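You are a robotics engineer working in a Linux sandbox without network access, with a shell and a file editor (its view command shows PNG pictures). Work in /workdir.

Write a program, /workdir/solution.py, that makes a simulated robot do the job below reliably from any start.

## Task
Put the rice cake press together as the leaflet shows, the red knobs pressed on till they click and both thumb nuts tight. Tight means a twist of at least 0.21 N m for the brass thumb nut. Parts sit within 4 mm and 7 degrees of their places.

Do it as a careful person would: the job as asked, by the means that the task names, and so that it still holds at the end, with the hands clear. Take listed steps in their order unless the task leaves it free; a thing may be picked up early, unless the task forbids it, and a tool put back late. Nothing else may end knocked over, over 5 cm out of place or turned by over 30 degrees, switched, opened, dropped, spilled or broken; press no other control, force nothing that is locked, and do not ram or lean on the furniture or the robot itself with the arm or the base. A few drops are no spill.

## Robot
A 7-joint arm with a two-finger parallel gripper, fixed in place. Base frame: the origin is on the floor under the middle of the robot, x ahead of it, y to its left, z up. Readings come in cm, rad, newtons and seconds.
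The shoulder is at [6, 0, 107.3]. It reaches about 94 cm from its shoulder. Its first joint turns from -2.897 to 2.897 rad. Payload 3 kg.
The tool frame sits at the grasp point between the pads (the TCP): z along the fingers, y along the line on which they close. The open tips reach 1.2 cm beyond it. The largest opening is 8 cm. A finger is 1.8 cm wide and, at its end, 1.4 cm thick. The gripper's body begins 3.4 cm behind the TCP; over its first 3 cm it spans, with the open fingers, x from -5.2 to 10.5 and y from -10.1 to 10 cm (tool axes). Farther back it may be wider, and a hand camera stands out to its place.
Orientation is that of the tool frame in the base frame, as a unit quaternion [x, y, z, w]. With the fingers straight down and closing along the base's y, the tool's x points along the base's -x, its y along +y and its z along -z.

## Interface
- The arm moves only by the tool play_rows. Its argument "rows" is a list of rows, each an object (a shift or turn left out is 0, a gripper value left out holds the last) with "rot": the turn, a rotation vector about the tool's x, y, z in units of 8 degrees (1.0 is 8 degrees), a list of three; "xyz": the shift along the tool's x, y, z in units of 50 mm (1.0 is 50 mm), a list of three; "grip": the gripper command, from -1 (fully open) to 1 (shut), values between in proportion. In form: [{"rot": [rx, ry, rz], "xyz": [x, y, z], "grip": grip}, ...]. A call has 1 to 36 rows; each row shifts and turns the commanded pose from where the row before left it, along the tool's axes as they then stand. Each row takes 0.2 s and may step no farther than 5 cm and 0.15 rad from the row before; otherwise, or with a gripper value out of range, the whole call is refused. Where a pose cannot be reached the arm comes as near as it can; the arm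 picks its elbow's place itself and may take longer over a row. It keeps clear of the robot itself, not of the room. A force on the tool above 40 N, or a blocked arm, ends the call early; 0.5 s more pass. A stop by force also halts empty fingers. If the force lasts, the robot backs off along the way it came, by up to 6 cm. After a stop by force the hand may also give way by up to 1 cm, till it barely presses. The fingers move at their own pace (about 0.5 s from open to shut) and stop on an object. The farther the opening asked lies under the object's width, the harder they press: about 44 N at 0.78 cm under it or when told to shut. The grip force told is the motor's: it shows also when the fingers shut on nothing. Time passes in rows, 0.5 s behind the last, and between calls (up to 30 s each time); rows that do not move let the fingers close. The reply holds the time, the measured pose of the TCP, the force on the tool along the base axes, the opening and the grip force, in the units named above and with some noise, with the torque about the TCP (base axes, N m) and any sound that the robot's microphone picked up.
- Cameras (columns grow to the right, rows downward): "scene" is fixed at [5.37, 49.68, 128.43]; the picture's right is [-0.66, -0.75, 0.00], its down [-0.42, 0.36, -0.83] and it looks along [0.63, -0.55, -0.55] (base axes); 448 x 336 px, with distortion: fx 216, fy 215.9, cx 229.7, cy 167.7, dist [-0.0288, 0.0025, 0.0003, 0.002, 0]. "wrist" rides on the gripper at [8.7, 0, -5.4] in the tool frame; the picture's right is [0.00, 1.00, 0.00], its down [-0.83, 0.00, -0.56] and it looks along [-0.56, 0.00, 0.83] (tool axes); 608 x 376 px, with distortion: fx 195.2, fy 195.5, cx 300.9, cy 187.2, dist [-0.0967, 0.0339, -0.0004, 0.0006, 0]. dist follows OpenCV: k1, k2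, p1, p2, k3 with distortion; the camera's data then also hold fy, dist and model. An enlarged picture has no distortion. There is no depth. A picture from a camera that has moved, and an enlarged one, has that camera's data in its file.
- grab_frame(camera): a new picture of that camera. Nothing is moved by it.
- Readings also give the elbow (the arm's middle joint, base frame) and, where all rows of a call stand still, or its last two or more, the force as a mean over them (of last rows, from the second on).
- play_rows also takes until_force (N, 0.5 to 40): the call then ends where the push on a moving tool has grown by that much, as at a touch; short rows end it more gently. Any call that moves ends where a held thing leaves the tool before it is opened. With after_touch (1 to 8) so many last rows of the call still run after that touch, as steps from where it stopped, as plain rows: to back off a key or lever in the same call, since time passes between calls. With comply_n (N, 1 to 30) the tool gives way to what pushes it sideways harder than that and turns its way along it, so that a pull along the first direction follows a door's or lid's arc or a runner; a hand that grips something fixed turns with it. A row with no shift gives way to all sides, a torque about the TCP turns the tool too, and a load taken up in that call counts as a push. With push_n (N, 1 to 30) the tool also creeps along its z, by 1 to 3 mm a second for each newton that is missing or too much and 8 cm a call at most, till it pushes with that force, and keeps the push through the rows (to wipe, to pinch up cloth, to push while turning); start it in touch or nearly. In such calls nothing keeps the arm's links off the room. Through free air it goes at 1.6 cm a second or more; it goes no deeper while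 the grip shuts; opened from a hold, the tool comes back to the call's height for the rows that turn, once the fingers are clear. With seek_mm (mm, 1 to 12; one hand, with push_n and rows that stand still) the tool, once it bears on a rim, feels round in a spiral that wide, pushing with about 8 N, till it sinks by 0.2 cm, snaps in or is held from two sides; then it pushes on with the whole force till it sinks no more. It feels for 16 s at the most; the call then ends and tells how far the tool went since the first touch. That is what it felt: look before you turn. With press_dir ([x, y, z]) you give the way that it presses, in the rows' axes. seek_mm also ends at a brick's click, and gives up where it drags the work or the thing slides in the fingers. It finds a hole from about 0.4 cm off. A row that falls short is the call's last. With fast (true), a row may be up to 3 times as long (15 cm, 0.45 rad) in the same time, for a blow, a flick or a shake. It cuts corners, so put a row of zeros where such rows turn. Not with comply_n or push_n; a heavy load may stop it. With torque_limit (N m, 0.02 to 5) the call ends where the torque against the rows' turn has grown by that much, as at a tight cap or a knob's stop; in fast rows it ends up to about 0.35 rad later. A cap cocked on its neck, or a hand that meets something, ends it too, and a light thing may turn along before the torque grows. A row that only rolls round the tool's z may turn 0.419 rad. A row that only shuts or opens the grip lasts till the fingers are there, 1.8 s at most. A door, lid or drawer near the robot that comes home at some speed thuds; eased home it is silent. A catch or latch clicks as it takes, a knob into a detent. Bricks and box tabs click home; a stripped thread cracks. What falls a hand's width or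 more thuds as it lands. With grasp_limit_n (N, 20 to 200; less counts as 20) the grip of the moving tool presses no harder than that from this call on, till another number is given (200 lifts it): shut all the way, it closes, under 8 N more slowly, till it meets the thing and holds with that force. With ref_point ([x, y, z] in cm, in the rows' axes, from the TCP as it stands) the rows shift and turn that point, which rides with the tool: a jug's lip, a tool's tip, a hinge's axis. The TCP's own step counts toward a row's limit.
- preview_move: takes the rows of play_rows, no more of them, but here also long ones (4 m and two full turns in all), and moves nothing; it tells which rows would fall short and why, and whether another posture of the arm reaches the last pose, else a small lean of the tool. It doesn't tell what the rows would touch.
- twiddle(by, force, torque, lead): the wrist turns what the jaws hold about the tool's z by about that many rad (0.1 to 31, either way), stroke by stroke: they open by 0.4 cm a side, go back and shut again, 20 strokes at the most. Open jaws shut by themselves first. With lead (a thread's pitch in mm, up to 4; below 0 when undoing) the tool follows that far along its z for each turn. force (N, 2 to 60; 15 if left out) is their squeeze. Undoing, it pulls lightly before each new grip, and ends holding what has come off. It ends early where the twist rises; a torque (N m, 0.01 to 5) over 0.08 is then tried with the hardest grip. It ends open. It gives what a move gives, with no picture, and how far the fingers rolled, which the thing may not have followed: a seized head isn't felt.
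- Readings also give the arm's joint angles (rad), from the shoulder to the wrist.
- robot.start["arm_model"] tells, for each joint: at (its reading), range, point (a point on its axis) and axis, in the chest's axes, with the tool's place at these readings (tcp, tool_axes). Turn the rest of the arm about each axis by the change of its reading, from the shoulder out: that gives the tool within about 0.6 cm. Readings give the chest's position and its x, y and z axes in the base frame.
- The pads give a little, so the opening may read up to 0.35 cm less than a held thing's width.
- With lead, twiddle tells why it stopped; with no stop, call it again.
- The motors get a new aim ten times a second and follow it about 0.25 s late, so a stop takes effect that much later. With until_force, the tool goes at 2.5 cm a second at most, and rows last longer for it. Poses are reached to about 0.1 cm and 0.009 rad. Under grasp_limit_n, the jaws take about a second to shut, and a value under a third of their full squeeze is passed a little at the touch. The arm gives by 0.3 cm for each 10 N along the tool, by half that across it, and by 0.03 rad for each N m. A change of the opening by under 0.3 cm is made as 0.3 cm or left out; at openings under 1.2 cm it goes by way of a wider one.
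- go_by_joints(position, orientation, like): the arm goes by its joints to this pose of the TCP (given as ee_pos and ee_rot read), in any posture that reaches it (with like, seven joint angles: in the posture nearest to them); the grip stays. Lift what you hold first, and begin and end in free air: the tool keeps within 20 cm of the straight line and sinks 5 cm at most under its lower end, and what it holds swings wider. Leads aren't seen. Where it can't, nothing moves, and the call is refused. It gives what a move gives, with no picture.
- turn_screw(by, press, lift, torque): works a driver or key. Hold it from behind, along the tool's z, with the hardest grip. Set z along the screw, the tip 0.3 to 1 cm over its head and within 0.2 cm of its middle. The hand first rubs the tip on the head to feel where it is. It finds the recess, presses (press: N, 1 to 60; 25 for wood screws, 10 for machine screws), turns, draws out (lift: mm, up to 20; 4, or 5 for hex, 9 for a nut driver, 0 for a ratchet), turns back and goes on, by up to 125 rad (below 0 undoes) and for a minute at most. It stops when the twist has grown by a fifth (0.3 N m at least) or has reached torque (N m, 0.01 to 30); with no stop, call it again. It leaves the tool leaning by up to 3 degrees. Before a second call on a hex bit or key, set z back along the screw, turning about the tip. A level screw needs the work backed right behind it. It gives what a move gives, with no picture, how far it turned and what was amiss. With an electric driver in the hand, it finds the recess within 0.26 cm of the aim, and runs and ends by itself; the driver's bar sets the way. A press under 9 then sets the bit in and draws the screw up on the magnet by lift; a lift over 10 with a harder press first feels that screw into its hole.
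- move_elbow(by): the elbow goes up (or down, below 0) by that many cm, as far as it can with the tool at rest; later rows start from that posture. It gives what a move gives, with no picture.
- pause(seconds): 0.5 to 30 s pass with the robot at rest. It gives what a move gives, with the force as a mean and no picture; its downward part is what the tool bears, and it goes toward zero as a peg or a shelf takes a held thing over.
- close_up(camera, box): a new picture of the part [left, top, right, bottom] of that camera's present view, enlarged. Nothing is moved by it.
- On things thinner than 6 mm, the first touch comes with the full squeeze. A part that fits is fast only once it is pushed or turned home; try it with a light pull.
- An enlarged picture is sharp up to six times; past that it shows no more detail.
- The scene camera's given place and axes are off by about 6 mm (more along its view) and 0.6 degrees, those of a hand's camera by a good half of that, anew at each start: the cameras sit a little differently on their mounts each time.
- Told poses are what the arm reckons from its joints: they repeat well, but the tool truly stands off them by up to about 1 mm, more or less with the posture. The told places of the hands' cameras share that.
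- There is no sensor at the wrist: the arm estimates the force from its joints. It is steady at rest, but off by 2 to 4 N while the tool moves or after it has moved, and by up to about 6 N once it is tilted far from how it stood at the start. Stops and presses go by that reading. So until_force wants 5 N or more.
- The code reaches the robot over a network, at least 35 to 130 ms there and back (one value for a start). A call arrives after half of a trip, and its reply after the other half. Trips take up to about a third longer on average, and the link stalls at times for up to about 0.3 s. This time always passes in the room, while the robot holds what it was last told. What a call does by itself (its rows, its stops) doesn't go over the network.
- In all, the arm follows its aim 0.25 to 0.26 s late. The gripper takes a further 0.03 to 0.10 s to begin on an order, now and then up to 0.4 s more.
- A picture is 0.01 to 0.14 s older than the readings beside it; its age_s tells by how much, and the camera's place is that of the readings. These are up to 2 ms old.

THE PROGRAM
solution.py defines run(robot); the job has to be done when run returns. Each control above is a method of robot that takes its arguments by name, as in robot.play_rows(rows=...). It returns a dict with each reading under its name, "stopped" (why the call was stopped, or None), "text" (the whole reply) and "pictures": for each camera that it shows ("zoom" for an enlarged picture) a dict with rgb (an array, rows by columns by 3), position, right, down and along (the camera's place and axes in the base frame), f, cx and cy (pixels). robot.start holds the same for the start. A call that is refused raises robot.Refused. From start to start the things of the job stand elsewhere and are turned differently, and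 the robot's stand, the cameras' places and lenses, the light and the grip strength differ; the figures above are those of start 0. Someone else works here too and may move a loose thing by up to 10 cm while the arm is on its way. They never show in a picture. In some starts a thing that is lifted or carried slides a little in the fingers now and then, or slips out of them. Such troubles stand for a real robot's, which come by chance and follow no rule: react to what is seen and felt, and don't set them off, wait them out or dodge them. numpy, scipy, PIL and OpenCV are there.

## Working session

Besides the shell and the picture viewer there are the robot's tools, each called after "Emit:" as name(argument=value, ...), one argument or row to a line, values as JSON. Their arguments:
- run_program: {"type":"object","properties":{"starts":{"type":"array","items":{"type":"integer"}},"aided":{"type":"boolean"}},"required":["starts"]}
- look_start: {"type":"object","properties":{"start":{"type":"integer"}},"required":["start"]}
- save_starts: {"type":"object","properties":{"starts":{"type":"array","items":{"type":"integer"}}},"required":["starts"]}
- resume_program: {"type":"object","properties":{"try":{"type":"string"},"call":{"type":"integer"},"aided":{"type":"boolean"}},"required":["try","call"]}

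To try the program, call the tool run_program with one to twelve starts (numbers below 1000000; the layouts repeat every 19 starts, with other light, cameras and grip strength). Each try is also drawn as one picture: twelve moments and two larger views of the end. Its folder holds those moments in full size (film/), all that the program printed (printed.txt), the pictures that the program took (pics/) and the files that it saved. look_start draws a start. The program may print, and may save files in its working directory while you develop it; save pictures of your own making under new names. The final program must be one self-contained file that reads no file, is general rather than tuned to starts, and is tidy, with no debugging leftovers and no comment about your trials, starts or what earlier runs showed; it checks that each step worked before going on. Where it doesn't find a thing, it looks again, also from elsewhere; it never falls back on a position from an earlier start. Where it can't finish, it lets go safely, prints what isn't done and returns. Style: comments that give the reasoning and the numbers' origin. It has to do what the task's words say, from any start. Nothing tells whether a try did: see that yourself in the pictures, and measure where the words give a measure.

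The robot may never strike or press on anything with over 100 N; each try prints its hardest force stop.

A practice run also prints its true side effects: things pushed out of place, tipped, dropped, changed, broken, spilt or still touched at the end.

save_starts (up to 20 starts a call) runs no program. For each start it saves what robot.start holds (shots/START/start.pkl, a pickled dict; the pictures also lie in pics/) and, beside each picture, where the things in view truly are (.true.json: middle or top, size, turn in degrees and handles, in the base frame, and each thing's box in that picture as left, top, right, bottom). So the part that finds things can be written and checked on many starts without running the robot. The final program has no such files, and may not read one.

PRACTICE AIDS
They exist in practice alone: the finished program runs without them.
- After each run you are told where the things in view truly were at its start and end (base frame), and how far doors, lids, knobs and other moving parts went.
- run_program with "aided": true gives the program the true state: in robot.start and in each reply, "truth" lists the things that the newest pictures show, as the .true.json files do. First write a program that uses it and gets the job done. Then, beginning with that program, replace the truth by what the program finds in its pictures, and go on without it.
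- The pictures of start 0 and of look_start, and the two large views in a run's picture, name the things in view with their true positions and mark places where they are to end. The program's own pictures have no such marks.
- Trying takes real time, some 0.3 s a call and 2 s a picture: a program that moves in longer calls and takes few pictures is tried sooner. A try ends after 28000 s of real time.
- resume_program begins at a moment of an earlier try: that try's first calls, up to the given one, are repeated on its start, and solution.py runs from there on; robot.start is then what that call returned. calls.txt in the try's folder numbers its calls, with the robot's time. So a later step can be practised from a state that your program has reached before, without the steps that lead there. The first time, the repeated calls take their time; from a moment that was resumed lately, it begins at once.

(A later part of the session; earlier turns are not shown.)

```bash
cd /workdir; cat src/55_grasps.py src/60_arm.py
```

```text
# ---------------------------------------------------------------- choosing how to hold a part

TILTS = (0, -8, -15, -22, -30, 8, 15)       # of the hand, in the order of liking
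FAR_TILTS = (21, -38, -45, -52)             # for parts in a corner or at the end of the arm's reach


def tilts_for(kind):
    """The tilts at which a part can be fitted. A nut is turned about the fingers' axis."""
    return (0,) if kind in SLABS or kind == "nut" else TILTS


def tips_under(tilt):
    """How far the fingertips reach below the TCP: they end 1.2 cm beyond it and 0.9 cm to each side."""
    return 1.2 * np.cos(np.radians(tilt)) + 0.9 * abs(np.sin(np.radians(tilt)))


def hold_for(kind, tilt, short=0.0, higher=0.0):
    """The pose of a part in the tool frame when it is taken at this tilt, the TCP `short` of its axis."""
    return Pose([-short * np.sign(tilt), 0.0, TIPS[kind] + higher + tips_under(tilt)], hand_down(0.0, tilt)).inv()


def gape(kind):
    """How far the fingers open for a part. Bars lie close together; a tamper's disc is wider anyway."""
    return width_of(kind) + (0.8 if kind in SLABS else 1.2)


def lowest(kind, seat):
    """A tube is let go a little over its seat, since the post would meet the palm."""
    return seat.shifted(2.6 * UP) if kind == "tube" else seat


def marks_for(room, kind, tools):
    """How much room the hand has to take or leave a part at each of these poses; below 0 it is too tight."""
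    # Beside a bar the fingers open no more than there is room for.
    boxes = finger_boxes(width_of(kind) - 0.4 if kind in SLABS else gape(kind))
    hand, fingers = room.gaps(tools, HAND), room.gaps(tools, boxes, arm=False)
    return np.minimum(np.minimum(hand - 0.45, 3 * (fingers - 0.15)), 1.5)


def best_pose(room, kind, pose, hold, twisted=45.0, allowed=at_ease):
    """The tool's pose with the most room for a part so held at `pose`, and its mark.

    A round part may face any way, a bar two.
    """
    yaws = pose.yaw + np.arange(0.0, 360.0, 180.0 if kind in SLABS else 6.0)
    tools = [tool for tool in (standing(pose.place, yaw) * hold.inv() for yaw in yaws) if allowed(tool)]
    if not tools:
        return None, -9.0
    marks = marks_for(room, kind, tools)
    # Among equals: an arm that is not quite stretched, and a twist near the one it has.
    liking = [0.2 * min(ARM_SPAN[1] - span(tool), 2.0) - abs(twist(tool) - twisted) / 1500 for tool in tools]
    best = int(np.argmax(np.where(marks > 0, marks + liking, marks - 1)))
    return tools[best], float(marks[best])


def grasp_for_seat(room, thing, seat, twisted=45.0):
    """A grasp with which the part can also go to its seat, or None."""
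    kind, room = thing.kind, room.without([thing])
    options = []
    for tilt in () if thing.fallen else tilts_for(kind):
        hold = hold_for(kind, tilt)
        grasp, mark = best_pose(room, kind, thing.pose, hold, twisted)
        if mark > 0 and kind not in SLABS:
            mark = min(mark, best_pose(room, kind, lowest(kind, seat), hold)[1])
        if mark > 0:
            options.append((mark - abs(tilt) / 30, grasp))
        if mark > 0.6:
            break
    return max(options, key=lambda option: option[0])[1] if options else None


def over_table(tool):
    """How much lower the tool could be before the hand or the fingertips come too near the table."""
    hand, fingers = (tool.apply(corners_of(boxes))[:, 2].min() - TABLE for boxes in (HAND, finger_boxes(4.0)))
    return min(hand - 0.6, fingers - 0.12)


def set_down(kind, hold):
    """How to put a part so held on the table: the pose of the spot in the tool frame, and the part's lean.

    Let go at up to 38 degrees, a part rocks onto its foot, and a tube at up to 8. If the hand cannot
    tilt far enough for that, the part is laid on its side, to be gripped anew.
    """
    fingers = hold.inv().axis(2)
    tilt = np.degrees(np.arctan2(fingers[0], -fingers[2]))
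    upright, lying = range(0, 4 if kind == "tube" else 31, 3), range(107 if kind == "tamper" else 90, 120, 3)
    for lean in (0,) if kind in SLABS else (*upright, *lying):
        part = leaning(np.copysign(lean, tilt))
        tool = part.shifted(-part.apply(SHELLS[kind])[:, 2].min() * UP) * hold.inv()
        if abs(abs(tilt) - lean) < 68 and over_table(tool.shifted(TABLE * UP)) > 0:
            return tool.inv(), lean
    return hold, np.inf


@functools.lru_cache(None)
def holds_across(kind):
    """All ways to hold a part with the fingers closing across its axis, each with the lean it would be left at."""
    middle = {"tamper": 3.9, "tube": 8.8, "nut": 1.1}.get(kind, height_of(kind) / 2) * UP
    holds = []
    for tilt, beyond in itertools.product((0,) if kind in SLABS else range(-180, 180, 5), (0.0, 0.3, 0.6, 0.85)):
        hold = Pose(middle - hand_down(0.0, tilt).apply(beyond * UP), hand_down(0.0, tilt)).inv()
        if hold.apply(SHELLS[kind])[:, 2].min() > -3.0 and (abs(tilt) <= 90 or kind not in REVERSIBLE):
            holds.append((hold, set_down(kind, hold)[1] + 5 * beyond))      # a deep grip is worth a few degrees
    return sorted((option for option in holds if option[1] < np.inf), key=lambda option: option[1])


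def fallen_grasp(room, thing):
    """A grasp on a fallen part from which it can be turned as far upright as may be, or None."""
    kind, room = thing.kind, room.without([thing])
    poses = [thing.pose, turned_over(kind, thing.pose)][:1 + (kind in REVERSIBLE)]
    if kind not in SLABS:
        poses = [spun(pose, np.cross(UP, pose.axis(2))) for pose in poses]
    poses = [pose * standing(np.zeros(3), yaw) for pose in poses for yaw in range(0, 360, 180 if kind in SLABS else 15)]
    poses = [pose for pose in poses if abs(pose.axis(1)[2]) < 0.4]          # the wide hand cannot lean far sideways
    best, grasp = -np.inf, None
    for hold, lean in holds_across(kind):
        if 0.6 - lean / 20 < best:
            break
        tools = [tool for tool in (pose * hold.inv() for pose in poses)
                 if tool.axis(2)[2] < -0.6 and over_table(tool) > 0 and at_ease(tool)]
        for tool, mark in zip(tools, marks_for(room, kind, tools) if tools else []):
            worth = min(mark, 0.6) - lean / 20 - abs(tool.axis(1)[2]) - abs(tool.tilt) / 300
            if mark > 0 and worth > best:
                best, grasp = worth, tool
    return grasp


def any_grasp(room, thing, twisted=45.0, bold=True):
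    """A grasp that will do for moving the part on the table, or None.

    A full grip from an easy posture comes first. Failing that, and if `bold`, the arm stretches, and
    the pads take the part off their middle or higher up: a tamper by its pin, others by their upper half.
    """
    if thing.fallen:
        return fallen_grasp(room, thing)
    kind, room = thing.kind, room.without([thing])
    high = {"tamper": 1.9, "ring": 0.3, "knob": 0.4, "nut": 0.3}.get(kind, 0.0)
    awkward = [(0.0, 0.0), (0.5, 0.0), (-0.5, 0.0), (0.0, high), (0.6, high), (-0.5, high), (1.1, 0.0)]
    for allowed, offsets in [(at_ease, awkward[:1]), (at_a_stretch, awkward)][:1 + bold]:
        options = []
        for tilt, (short, higher) in itertools.product((0,) if kind in SLABS else TILTS + FAR_TILTS, offsets):
            grasp, mark = best_pose(room, kind, thing.pose, hold_for(kind, tilt, short, higher), twisted, allowed)
            if mark > 0:
                ease = min(mark, 0.8) + 0.5 * min(ARM_SPAN[1] - span(grasp), 1.5)
                if ease > 1.5:
                    return grasp
                options.append((ease - abs(tilt) / 90 - abs(short) / 3 - 0.1 * (higher > 0), grasp))
        if options:
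            return max(options, key=lambda option: option[0])[1]
    return None


def drags_for(room, thing):
    """Ways to draw a part into the open with shut fingertips on its top, best first, as (tool's pose, shift)."""
    room, points, middle = room.without([thing]), thing.points(), middle_of(thing.kind, thing.pose)
    near = points[np.linalg.norm((points - middle)[:, :2], axis=1) < 2.6]
    top = near[near[:, 2] > near[:, 2].max() - 0.15].mean(0)
    others = cKDTree(room.points())

    def openness(way):
        gaps = [min(others.query(points + far * way)[0].min(), room.leaflet_gap(points + far * way).min(),
                    depth_in(room.table, middle + far * way) - 3.0, 4.0) for far in (1.0, 2.0, 4.0)]
        return sum(gaps) - (flat_distance(middle, SHOULDER) > 70) * 3.0 * way @ heading(azimuth(middle))

    for way in sorted(map(heading, range(0, 360, 30)), key=openness, reverse=True):
        # A part that rolls falls behind the fingertips, so they begin on its far side.
        tools = [Pose(top - 0.5 * way + tips_under(tilt) * UP, hand_down(yaw, tilt))
                 for tilt in TILTS + FAR_TILTS for yaw in range(0, 360, 15)]
        tools = [tool for tool in tools if at_a_stretch(tool) and at_a_stretch(tool.shifted(3.0 * way))]
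        if tools:
            gaps = np.min([room.gaps([tool.shifted(far * way) for tool in tools], HAND + finger_boxes(0.0))
                           for far in (0.0, 1.5, 3.0)], axis=0)
            liking = np.minimum(gaps, 1.0) - [abs(tool.tilt) / 100 for tool in tools]
            best = int(np.argmax(np.where(gaps > 0.25, liking, -9)))
            if gaps[best] > 0.25:
                yield tools[best], 3.0 * way


# ---------------------------------------------------------------- the arm and its camera

class Trouble(Exception):
    """A step did not go as planned; it can be tried again after a new look."""


SHORT = "the arm fell short"


def line(start, goal, step, least=1):
    """Poses on the straight way from one pose to another, a row apart."""
    turn = (start.turn.inv() * goal.turn).as_rotvec()
    count = max(least, int(np.ceil(max(np.linalg.norm(goal.place - start.place) / step, np.linalg.norm(turn) / 0.12))))
    return [Pose(start.place + f * (goal.place - start.place), start.turn * Rotation.from_rotvec(f * turn))
            for f in np.arange(1, count + 1) / count]


def swing(start, goal):
    """Poses on a way round the shoulder, on which the last joint stays within its range."""
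    ends = np.array([[azimuth(p.place), flat_distance(p.place, SHOULDER), p.place[2], twist(p)] for p in (start, goal)])
    leans = [about_z(-p.yaw) * p.turn for p in (start, goal)]
    lean = (leans[0].inv() * leans[1]).as_rotvec()
    change = ends[1] - ends[0]
    length = np.linalg.norm([np.radians(change[0]) * ends[:, 1].max(), change[1], change[2]])
    count = max(1, int(np.ceil(max(length / 3.5, (np.radians(abs(change[0] + change[3])) + np.linalg.norm(lean)) / 0.13))))
    poses = []
    for f in np.arange(count + 1) / count:
        around, out, z, twisted = ends[0] + f * change
        poses.append(Pose(at_height(SHOULDER + out * heading(around), z),
                          about_z(around + twisted) * leans[0] * Rotation.from_rotvec(f * lean)))
    return poses


class Arm:
    """Moves the tool. Each move is reckoned from the pose last read, so no error adds up."""

    def __init__(self, robot, room):
        self.robot, self.room = robot, room
        self.load = None                    # the thing in the fingers
        self.hold = None                    # its pose in the tool frame
        self.width = 0.0                    # and its width between the pads
        self.heard = ""
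        self.stalled = False                # whether the last twiddle ended at a rising twist
        self.read(robot.start)

    def read(self, reply):
        self.reply = reply
        self.pose = Pose(reply["ee_pos"], Rotation.from_quat(reply["ee_rot"]))
        self.opening = float(reply["grip_width"])
        self.heard += f" {reply.get('heard', '')}"
        log_reply(reply)  #dbg
        return reply["stopped"]

    def follow(self, poses, rest=0, opening=None, **options):
        """Goes through the poses, a row each, and rests; returns why it was stopped, or None."""
        way = [self.pose]
        for goal in poses + [poses[-1] if poses else self.pose] * rest:
            way += line(way[-1], goal, 4.8)
        steps = [a.inv() * b for a, b in zip(way, way[1:])]
        rows = [{"xyz": (step.place / 5).tolist(), "rot": (step.turn.as_rotvec(degrees=True) / 8).tolist()} for step in steps]
        if opening is not None:
            rows[0]["grip"] = float(np.clip(1 - opening / 4, -1, 1))
        for first in range(0, len(rows), 36):
            stopped = self.read(self.robot.play_rows(rows=rows[first:first + 36], **options))
            if stopped:
                return stopped
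            if poses and np.linalg.norm(self.pose.place - way[min(first + 36, len(rows))].place) > 0.8:
                return SHORT
        return None

    def grip(self, opening):
        self.follow([], rest=3, opening=opening)

    def holding(self):
        return self.opening > self.width - 0.45

    def check(self, stopped):
        """Raises if the load is gone or a free move was stopped."""
        if self.load is not None and not self.holding():
            raise Trouble(f"the {self.load.kind} slipped out")
        if stopped:
            raise Trouble(f"a move was stopped: {stopped}")

    def move(self, goal, step=3.0, rest=0, **options):
        self.check(self.follow(line(self.pose, goal, step), rest, **options))

    def rise(self, by, step=1.0):
        self.move(self.pose.shifted(by * UP), step)

    def push(self, force, rows, **options):
        """Presses straight down with this force for so many rows."""
        self.follow([], rest=rows, push_n=force, press_dir=self.pose.turn.inv().apply(-UP).tolist(), **options)
        self.check(None)

    def stir(self, radius, by):
        """Sinks by so much while it goes round three times at this radius; takes back what it could not sink."""
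        start = self.pose
        self.follow([start.shifted(radius * min(5 * f, 1.0, 12 * (1 - f)) * heading(1080 * f) - by * f * UP)
                     for f in np.arange(1, 35) / 34], rest=2)
        self.check(None)
        held = self.pose.place[2] - start.place[2] + by
        if held > 0.15:
            self.rise(held)

    def twiddle(self, **options):
        self.stalled = bool(self.read(self.robot.twiddle(**options)))

    def back_out(self, by=2.0):
        """Goes slowly straight up, off whatever the hand or its load is on or next to."""
        for _ in range(10):
            self.follow(line(self.pose, within_reach(self.pose.shifted(by * UP)), 0.5))
            if self.gaps([self.pose])[0] > 0.5:
                break

    def gaps(self, poses, opening=None):
        """The room left round the hand, its fingers and its load at these poses."""
        boxes = HAND + finger_boxes(self.opening if opening is None else opening)
        if self.load is not None:
            points = self.hold.apply(SHELLS[self.load.kind])
            boxes.append((points.min(0), points.max(0)))
        return self.room.without([self.load]).gaps(poses, boxes)

    def route(self, goal, opening):
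        """Up, across and down, no higher than it takes to pass everything by 1.5 cm.

        Keeping low spares a part a long fall if it slips.
        """
        way = swing(self.pose, goal)
        # Where the way begins or ends close to something, it need not keep farther off than that.
        spare = np.clip(self.gaps([self.pose, goal], opening).min() - 0.1, 0.3, 1.5) if len(way) < 4 else 1.5
        floor = min(self.pose.place[2], goal.place[2])
        while True:
            across = [within_reach(Pose(at_height(p.place, max(p.place[2], floor)), p.turn)) for p in way]
            easy = floor > TABLE + 25 or max(abs(wrist_angles(pose)[1]) for pose in across) < 45
            if floor > LEAFLET_TOP + 12 or easy and self.gaps(across, opening).min() > spare:
                break
            floor += 1.5
        ends = [line(a, b, 3.0) if np.linalg.norm(a.place - b.place) > 0.01 else []
                for a, b in ((self.pose, across[0]), (across[-1], goal))]
        log("travel", goal.place, round(twist(goal)), round(goal.tilt), "floor", round(floor, 1), "q", np.array(self.reply["joint angles"]))  #dbg
        # A row of rest at each corner keeps the arm from cutting it.
        return ends[0] + ends[0][-1:] + across[1:] + across[-1:] * bool(ends[1]) + ends[1]

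    def unwind(self):
        """Brings the elbow back into the upright plane through the hand, if it has swung out of it.

        The first and third joints can wind against each other until one is at its end. The move by
        joints may sink by 5 cm, so it is made well over the leaflet's top.
        """
        if abs(self.reply["joint angles"][2]) < 0.9:
            return
        log("UNWIND", np.array(self.reply["joint angles"]))  #dbg
        height = max(self.pose.place[2], LEAFLET_TOP + 12.0)
        self.follow(line(self.pose, within_reach(Pose(at_height(self.pose.place, height), self.pose.turn), 3.0), 3.0))
        around, twisted = azimuth(self.pose.place), np.clip(twist(self.pose), -60.0, 150.0)
        if self.pose.place[2] > LEAFLET_TOP + 6.0:
            self.check(self.read(self.robot.go_by_joints(
                position=at_height(SHOULDER + 50.0 * heading(around), height).tolist(),
                orientation=hand_down(around + twisted).as_quat().tolist(),
                like=[float(np.radians(around)), 0.1, 0.0, 1.7, 0.0, 1.3, float(-np.radians(twisted))])))
        log("UNWOUND", np.array(self.reply["joint angles"]), self.pose.place, twisted)  #dbg

    def travel(self, goal, rest=0, opening=None):
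        for _ in range(3):
            if self.load is None or _:
                self.unwind()
            stopped = self.follow(self.route(goal, max(self.opening, opening or 0.0)), rest, opening)
            if stopped != SHORT:
                break
            log("SHORT", self.reply["text"].replace("\n", " | "))  #dbg
            self.read(self.robot.move_elbow(by=20.0))
        self.check(stopped)

    def settle(self, goal, probes=((0.0, 0.0, 0.0),), within=0.03):
        """Creeps to a pose until the `probes` (tool frame) lie `within` their places, seen from above.

        The joints stick and then jump by some 0.5 mm, so this takes a few tries.
        """
        aim = self.pose.place
        for attempt in range(12):
            miss = np.linalg.norm((self.pose.apply(probes) - goal.apply(probes))[:, :2], axis=1).max()
            if miss < within * (1 + attempt / 10) and abs(self.pose.place[2] - goal.place[2]) < 0.12:
                break
            share = 1.0 if miss > 0.15 else 0.6
            step = self.pose.inv() * goal
            aim = aim + share * (goal.place - self.pose.place)
            self.move(self.pose.nudged(share * np.append(step.place, step.turn.as_rotvec())), rest=1)
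            if np.linalg.norm(aim - self.pose.place) > 0.25:        # it is held; more would only strain it
                self.move(self.pose.shifted(self.pose.place - aim), rest=1)
                log("HELD")  #dbg
                break
        log("settled", attempt, round(miss, 3))  #dbg

    def lower(self, z, step=0.1, force=7.0, up=UP):
        """Goes down along `up` until the TCP is at `z` or meets something; returns what is left of the way."""
        if self.pose.place[2] > z:
            self.follow(line(self.pose, self.pose.shifted((z - self.pose.place[2]) / up[2] * up), step), until_force=force)
            self.check(None)
        return self.pose.place[2] - z


class Eye:
    """The hand camera. The arm has to be at rest for a picture, which is up to 0.14 s old."""

    # as told: it looks at the fingers at 34.2 degrees
    TOLD = Pose([8.66, 0.0, -5.37], Rotation.from_euler("zy", [90.0, -34.2], degrees=True))

    def __init__(self, robot, arm):
        self.robot, self.arm = robot, arm
        self.lens = robot.start["pictures"]["wrist"]
        self.mount = self.TOLD
        self.wood = wood_colour(self.lens["rgb"])

    def view(self, picture):
        # The picture gives the hand's turn more finely than the readings do.
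        tool = Pose(self.arm.pose.place, (told_pose(picture) * self.TOLD.inv()).turn)
        return View(picture, tool * self.mount, self.wood, tool)

    def part(self, box):
        return self.view(self.robot.close_up(camera="wrist", box=[float(b) for b in box])["pictures"]["zoom"])

    def between(self):
        """An enlarged picture of what is between and under the fingers."""
        return self.part([140, 60, 464, 345] if self.arm.opening > 4.5 else [190, 60, 414, 345])

    def whole(self):
        return self.view(self.robot.grab_frame(camera="wrist")["pictures"]["wrist"])

    def on(self, points, margin=1.0):
        """An enlarged picture that holds these points with a margin, as far as the camera sees them."""
        lens = View(self.lens, self.arm.pose * self.mount, self.wood)
        points = (np.reshape(points, (-1, 1, 3)) + margin * np.vstack([np.eye(3), -np.eye(3)])).reshape(-1, 3)
        size = np.array(lens.image.shape[1::-1], float)
        pixels = np.clip(lens.project(points), 0, size)
        half = size / 2 * np.clip((np.ptp(pixels, axis=0) / size).max(), 1 / 6, 0.75)
        middle = np.clip((pixels.min(0) + pixels.max(0)) / 2, half, size - half)
        return self.part([*(middle - half), *(middle + half)])

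    def above(self, place, turn, height):
        """The tool's pose that puts the camera `height` over a place."""
        return Pose(place + height * UP - turn.apply(self.mount.place), turn)
```

```bash
cd /workdir; cat src/70_scout.py
```

```text
# ---------------------------------------------------------------- keeping track of the table

class Scout:
    """Finds the parts, and finds them again when they have been moved."""

    def __init__(self, robot, arm, eye, room):
        self.robot, self.arm, self.eye, self.room = robot, arm, eye, room
        self.base = None
        self.explored = False
        self.surveys = 0
        self.bench = None                   # where the plate lay at first, with y away from the robot
        self.lost = {}                      # for each kind of part, the place where one was last seen or held

    def find_plate(self):
        """Looks for the green plate in the first pictures, then in a sweep round the robot."""
        def views():
            yield self.eye.view(self.robot.start["pictures"]["wrist"])
            scene = self.robot.start["pictures"]["scene"]
            yield View(scene, told_pose(scene), wood_colour(scene["rgb"]))
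            for around in (20, -30, 70, -80, 120):
                self.arm.travel(Pose(at_height(SHOULDER + 50 * heading(around), 108), hand_down(around, -5)), rest=2)
                yield self.eye.whole()

        for view in views():
            guesses = slab_guesses(Plan([view], SHOULDER, TABLE + 1, 95, 0.3), "plate")
            if guesses:
                place = guesses[0].place
                return standing(place, wrap(guesses[0].yaw, azimuth(place) - 180, 180))
        raise Trouble("the green plate is nowhere to be seen")

    def overview(self):
        """Pictures of the whole bench from 42 cm up, over the leaflet's top; each time from a little elsewhere."""
        shift = (0.0, 7.0, -7.0)[self.surveys % 3]
        self.surveys += 1
        turn = hand_down(self.bench.yaw + 180, -24)
        places = [self.bench.apply([x + shift, 5.0 - shift, 0.0]) for x in (-50, -28, -6, 16, 38)]
        if flat_distance(places[-1], self.arm.pose.place) < flat_distance(places[0], self.arm.pose.place):
            places.reverse()
        views = []
        for place in places:
            self.arm.travel(within_reach(self.eye.above(place, turn, 42.0), 2.0), rest=2)
            views.append(self.eye.part([114, 8, 494, 243]))     # all above the fingers, 44 degrees each way
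        keep("overview", views)  #dbg
        return views

    def find_slab(self, views, plan, kind, known=()):
        """The pose of a flat part that lies on the table, or None."""
        guesses = [guess for guess in slab_guesses(plan, kind) if depth_in(self.room.table, guess.place) > 0]
        # Edges agree less until the camera is calibrated, and the top bar's are faint.
        least = 0.2 if self.eye.mount is Eye.TOLD or kind == "top bar" else 0.55
        pose = best_fit(views, kind, [*guesses, *known], least)
        return None if pose is None else standing(pose.place, wrap(pose.yaw, self.bench.yaw - 90, 180))

    def map_table(self, views):
        """Notes the table, the base, the bars and the leaflet."""
        room = self.room
        plan = Plan(views, self.bench.place, TABLE + 1.1, 70, 0.15)
        room.table = find_table(plan)
        poses = {kind: self.find_slab(views, plan, kind) for kind in ("base", "plate", "press bar", "top bar")}
        if poses["base"] is None or poses["plate"] is None:
            raise Trouble("the base and the plate are not both to be seen")
        room.things = [Thing(kind, pose) for kind, pose in poses.items() if pose is not None]
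        self.base = room.things[0]
        plan = Plan(views, self.bench.place, TABLE, 75, 0.25)
        room.leaflet, room.clutter = find_leaflet(plan, self.base.pose, room.table), find_clutter(plan)
        log("leaflet", [(self.base.pose.inv().apply(p.place), round(p.yaw - self.base.pose.yaw), round(w)) for p, w in [room.leaflet] * (room.leaflet is not None)])  #dbg

    def calibrate(self, more_views):
        """The camera sits some millimetres off its told place; the parts have less than one of play."""
        plate = self.room.loose("plate")[0]
        views = []
        # Turning the hand all round shows the camera's shift; two heights and tilts tell its lean
        # from that, and both ends of the plate its turn about the fingers.
        for x, twisted, tilt, height in ((13, 165, -10, 20), (-13, 120, -25, 30), (13, 70, 0, 24),
                                         (-13, 20, 5, 20), (13, -30, -25, 30), (-13, -75, -10, 24)):
            place = plate.pose.apply([x, 0.0, 1.0])
            self.arm.travel(self.clear_of_all(self.eye.above(place, hand_down(azimuth(place) + twisted, tilt), height)),
                            rest=2)
            views.append(self.eye.part([152, 0, 456, 188]))
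        keep("cal", views)  #dbg
        mount, pose, support = calibrate(views, self.eye.mount, plate.pose)
        log("mount", (self.eye.TOLD.inv() * mount).place * 10, (self.eye.TOLD.inv() * mount).turn.as_rotvec() * 1e3, support)  #dbg
        if support < 0.6:
            raise Trouble("the pictures of the plate do not agree")
        self.eye.mount, plate.pose = mount, pose
        for view in more_views:
            view.camera = view.tool * mount

    def explore(self):
        self.bench = self.find_plate()
        views = self.overview()
        self.map_table(views)
        self.calibrate(views)
        self.map_table(views)
        self.notice(views, 45.0)
        self.explored = True
        log("found", [(t.kind, round(t.score, 2)) for t in self.room.things])  #dbg

    def survey(self):
        """Looks over the whole bench again, and closely at each part that is not seen where it was."""
        room = self.room
        views = self.overview()
        plan = Plan(views, self.bench.place, TABLE + 1.1, 70, 0.15)
        pose = self.find_slab(views, plan, "base", [self.base.pose])
        if pose is not None and np.abs(pose.apply(POSTS) - self.base.pose.apply(POSTS)).max() > 0.8:
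            self.move_press(pose)
            self.measure_posts(hand_down(wrap(pose.yaw, azimuth(pose.place) - 45, 180), -15))
        room.things = [thing for thing in room.things if not thing.fallen]      # they are sought anew
        before = {thing: thing.pose.place for kind in STEPS for thing in room.loose(kind)}
        for thing in before:
            thing.score = 0.0
        for kind in ("plate", "press bar", "top bar"):
            for thing in room.loose(kind):
                pose = self.find_slab(views, plan, kind, [thing.pose])
                if pose is not None:
                    thing.pose, thing.score = pose, 1.0
        self.notice(views, 45.0)
        for thing in [thing for kind in STEPS for thing in room.loose(kind)]:
            if thing not in before or thing.score == 0 or flat_distance(thing.pose.place, before[thing]) > 1.0:
                self.inspect(thing)
        for kind in STEPS:
            self.hunt(kind, views)

    def hunt(self, kind, views):
        """Looks for the missing parts of a kind at the likeliest places, last where one was lost."""
        room, lost = self.room, self.lost.get(kind)

        def missing():
            return sum(thing.kind == kind for thing in room.things) < len(STEPS[kind][0])

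        if missing():
            places = suspects(room, views, kind)
            places.sort(key=lambda found: (0 if lost is None else flat_distance(found[0].place, lost.place) / 100) - found[1])
            log("suspects", kind, [(p.place[:2].round(), round(p.yaw), round(s, 2)) for p, s in places])  #dbg
            for pose in [pose for pose, _ in places[:5]] + [lost] * (lost is not None):
                if missing():
                    room.things.append(Thing(kind, standing(at_height(pose.place, TABLE), pose.yaw)))
                    self.inspect(room.things[-1])
            if lost is not None and missing():
                self.lost[kind] = lost

    def look_round(self, place, margin):
        """Enlarged pictures of a place from four sides, some 30 degrees from the upright."""
        views, yaw = [], azimuth(place) + 90
        for out, left in ((-1, -1), (1, -1), (1, 1), (-1, 1)):
            eye = place + 9.0 * (out * heading(yaw - 90) + left * heading(yaw))
            pose = self.eye.above(eye, hand_down(yaw, -20 - 10 * left), 17.0 + margin / 2)
            self.arm.travel(self.clear_of_all(pose), rest=2, opening=8.0)
            views.append(self.eye.on(place, margin))
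        return views

    def inspect(self, thing):
        """Measures a loose part however it lies. Returns whether it is there; if not, it is struck off."""
        room, kind = self.room, thing.kind
        middle = middle_of(kind, thing.pose)
        views = self.look_round(middle, 20.0 if kind in SLABS else 4.0 + height_of(kind) / 2)
        keep("inspect " + kind, views)  #dbg
        others = [other for other in room.things if other.kind == kind and other is not thing]
        press = cKDTree(np.vstack([other.points() for other in room.things if other.fitted])[:, :2])
        on_press = press.query(thing.points()[:, :2])[0].min() < 2.0
        for level in (0.0, 4.0, 8.0, 12.0)[:4 if on_press else 1]:
            floor = standing(at_height(middle, TABLE + level), bearing(thing.pose.axis(0)))
            pose, support = find_fallen(views, kind, floor, others)
            log("inspect", kind, middle.round(1), level, "->", middle_of(kind, pose), "lean", round(np.degrees(np.arccos(pose.axis(2)[2]))), round(support, 2))  #dbg
            if support > 0.5:
                break
        else:
            self.lose(thing)
            return False
        thing.pose, thing.score = pose, support
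        foot = TABLE + SLABS["holder"][2] * (kind == "tube" and pose.place[2] > TABLE + 0.6)
        thing.fallen = bool(pose.axis(2)[2] < 0.98 or thing.points()[:, 2].max() > foot + height_of(kind) + 0.45)
        if not thing.fallen:
            thing.pose = standing(at_height(middle_of(kind, pose), foot), bearing(pose.axis(0)))
        return True

    def lose(self, thing):
        self.room.things.remove(thing)
        self.lost[thing.kind] = thing.pose

    def clear_of_all(self, pose, away=UP):
        """The pose, raised and drawn in until the hand is within reach and 2 cm from everything."""
        while self.arm.gaps([within_reach(pose, 1.0)])[0] < 2.0:
            pose = pose.shifted(away)
        return within_reach(pose, 1.0)

    def notice(self, views, half, middle=None):
        """Brings the loose round parts up to date with what these views show."""
        room = self.room
        for kind, (count, _, _) in ROUND.items():
            if sum(thing.kind == kind and thing.fitted for thing in room.things) == count:
                continue
            foot = TABLE + SLABS["holder"][2] * (kind == "tube")
            sights = []
            for view in views:
                def possible(top):
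                    return depth_in(room.table, top) > -3 and not room.hides(top, view.place)

                sights += [(flat_distance(place, view.place) / (view.place[2] - foot), Thing(kind, standing(place), score))
                           for place, score in find_round(view, kind, foot, view.place if middle is None else middle, half, possible)]
            seen = []
            for _, thing in sorted(sights, key=lambda sight: sight[0]):         # the steepest view places it best
                if all(flat_distance(thing.pose.place, other.pose.place) > 2.0 for other in seen):
                    seen.append(thing)
            log("seen", kind, [(self.bench.inv().apply(t.pose.place)[:2].round(), round(t.score, 2)) for t in seen])  #dbg
            self.merge(kind, seen, views)
        # The holder is known by the two tubes on its pegs.
        for a, b in itertools.combinations([thing.pose.place for thing in room.loose("tube")], 2):
            if abs(flat_distance(a, b) - 6.0) < 0.7:
                room.things = room.without(room.loose("holder")).things
                room.things.append(Thing("holder", standing(at_height((a + b) / 2, TABLE), bearing(b - a))))

    def merge(self, kind, seen, views):
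        """Takes in new sightings. If the parts then are too many, those that these views miss have gone."""
        room = self.room
        unseen = [thing for thing in room.loose(kind) if thing is not self.arm.load]
        for new in seen:
            old = min(unseen, key=lambda thing: flat_distance(thing.pose.place, new.pose.place), default=None)
            if any(thing.fallen and flat_distance(middle_of(kind, thing.pose), new.pose.place) < 4.0 for thing in unseen):
                continue
            if old is not None and flat_distance(old.pose.place, new.pose.place) < 2.0:
                old.pose, old.score = standing(at_height(new.pose.place, old.pose.place[2])), new.score
                unseen.remove(old)
            else:
                room.things.append(new)

        extra = sum(thing.kind == kind for thing in room.things) - ROUND[kind][0]
        missed = [thing for thing in unseen if not thing.fallen and any(view.shows(thing.pose.place) for view in views)]
        for thing in sorted(missed, key=lambda thing: thing.score)[:max(extra, 0)]:
            room.things.remove(thing)

    def locate(self, thing, grasp):
        """Looks at a loose part and its surroundings from over its grasp, and measures where it is."""
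        kind, top = thing.kind, thing.pose.place + height_of(thing.kind) * UP
        if thing.fallen:
            if not self.inspect(thing):
                raise Trouble(f"the {kind} is not where it was")
            return
        if kind in SLABS:                   # a bar has to lie along the picture's long side
            pose = self.eye.above(top, hand_down(wrap(thing.pose.yaw + 90, azimuth(top) - 90, 180), -20), 28.0)
        else:
            pose = Pose(top + 18.0 * UP, hand_down(grasp.yaw, np.clip(grasp.tilt, -22, 0)))
        self.arm.travel(self.clear_of_all(pose), rest=2, opening=8.0)
        view = self.eye.on(thing.points(), 11.0)
        keep("locate " + kind, [view])  #dbg
        self.notice([view], 16.0, top)
        if kind in SLABS:
            pose = self.find_slab([view], Plan([view], top, TABLE + 1.1, 30, 0.12), kind)
            if pose is None:
                raise Trouble(f"the {kind} is not where it was")
            thing.pose = pose
        if thing not in self.room.things:
            raise Trouble(f"the {kind} is not where it was")
        pose, support = fit([view], kind, thing.pose, (0, 1, 5) if kind in SLABS else (0, 1), shifts_in(X, Y, 0.6, 0.05))
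        log("located", kind, pose.place, round(pose.yaw, 2), round(support, 2))  #dbg
        if support < (0.3 if kind == "top bar" else 0.45):
            self.lose(thing)
            raise Trouble(f"the {kind} is not where it was")
        thing.pose = pose

    def measure(self, feature, pose, turn, aside=np.zeros(3)):
        """Looks down on a feature of the press; returns where it is."""
        height = {"cup": 1.0, "pin": 7.4}.get(feature) or height_of(feature)
        top = pose.place + height * UP
        # The picture ends 10 degrees behind the fingers' direction, so a hand that leans forward stands back.
        hand = Pose(top, turn)
        sight = UP - np.tan(np.radians(max(hand.tilt + 3.0, 0.0))) * heading(hand.yaw)
        self.arm.travel(self.clear_of_all(self.eye.above(top + aside + 12.0 * sight, turn, 0.0), sight), rest=2)
        view = self.eye.on(top, 3.6 if feature in ("cup", "ring") else 1.9)
        # A wide search may be drawn down a post's shank, so a narrow one is made as well.
        found, support = max((fit([view], feature, pose, (0, 1), shifts_in(X, Y, half, 0.04)) for half in (0.2, 0.5, 1.2)),
                             key=lambda found: found[1])
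        log("measured", feature, found.place, (found.place - pose.place)[:2], round(support, 2), "from", (view.place - top).round(1))  #dbg
        if support < (0.3 if feature == "cup" else 0.5):    # a cup is many-sided, so a circle fits it less
            raise Trouble(f"a {feature} of the press is not where it was")
        return found

    def measure_posts(self, turn):
        """Places the base by the tips of its posts. The look goes past the side of a bar in the hand."""
        base = self.base
        ends = sorted(POST_X, key=lambda x: flat_distance(base.pose.apply([x, 0, 0]), self.arm.pose.place))
        # The camera is 12 cm over the post and about 5.3 cm over the bar, whose side it passes by 1.4 cm.
        aside = -(self.arm.width / 2 + 1.4) * 12.0 / 5.3 * base.pose.axis(1) * (self.arm.load is not None)
        tips = {x: self.measure("post", base.pose * Pose([x, 0, 0]), turn, aside).place for x in ends}
        left, right = (tips[x] for x in POST_X)
        log("posts apart", round(flat_distance(left, right), 3))  #dbg
        if abs(flat_distance(left, right) - 2 * POST_X[1]) > 0.15:
            raise Trouble("the posts' places do not agree")
        self.move_press(standing((left + right) / 2, bearing(right - left)))

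    def move_press(self, pose):
        """Notes a new pose of the base and of all that is fitted to it."""
        change = pose * self.base.pose.inv()
        for thing in self.room.things:
            if thing.fitted:
                thing.pose = change * thing.pose
```

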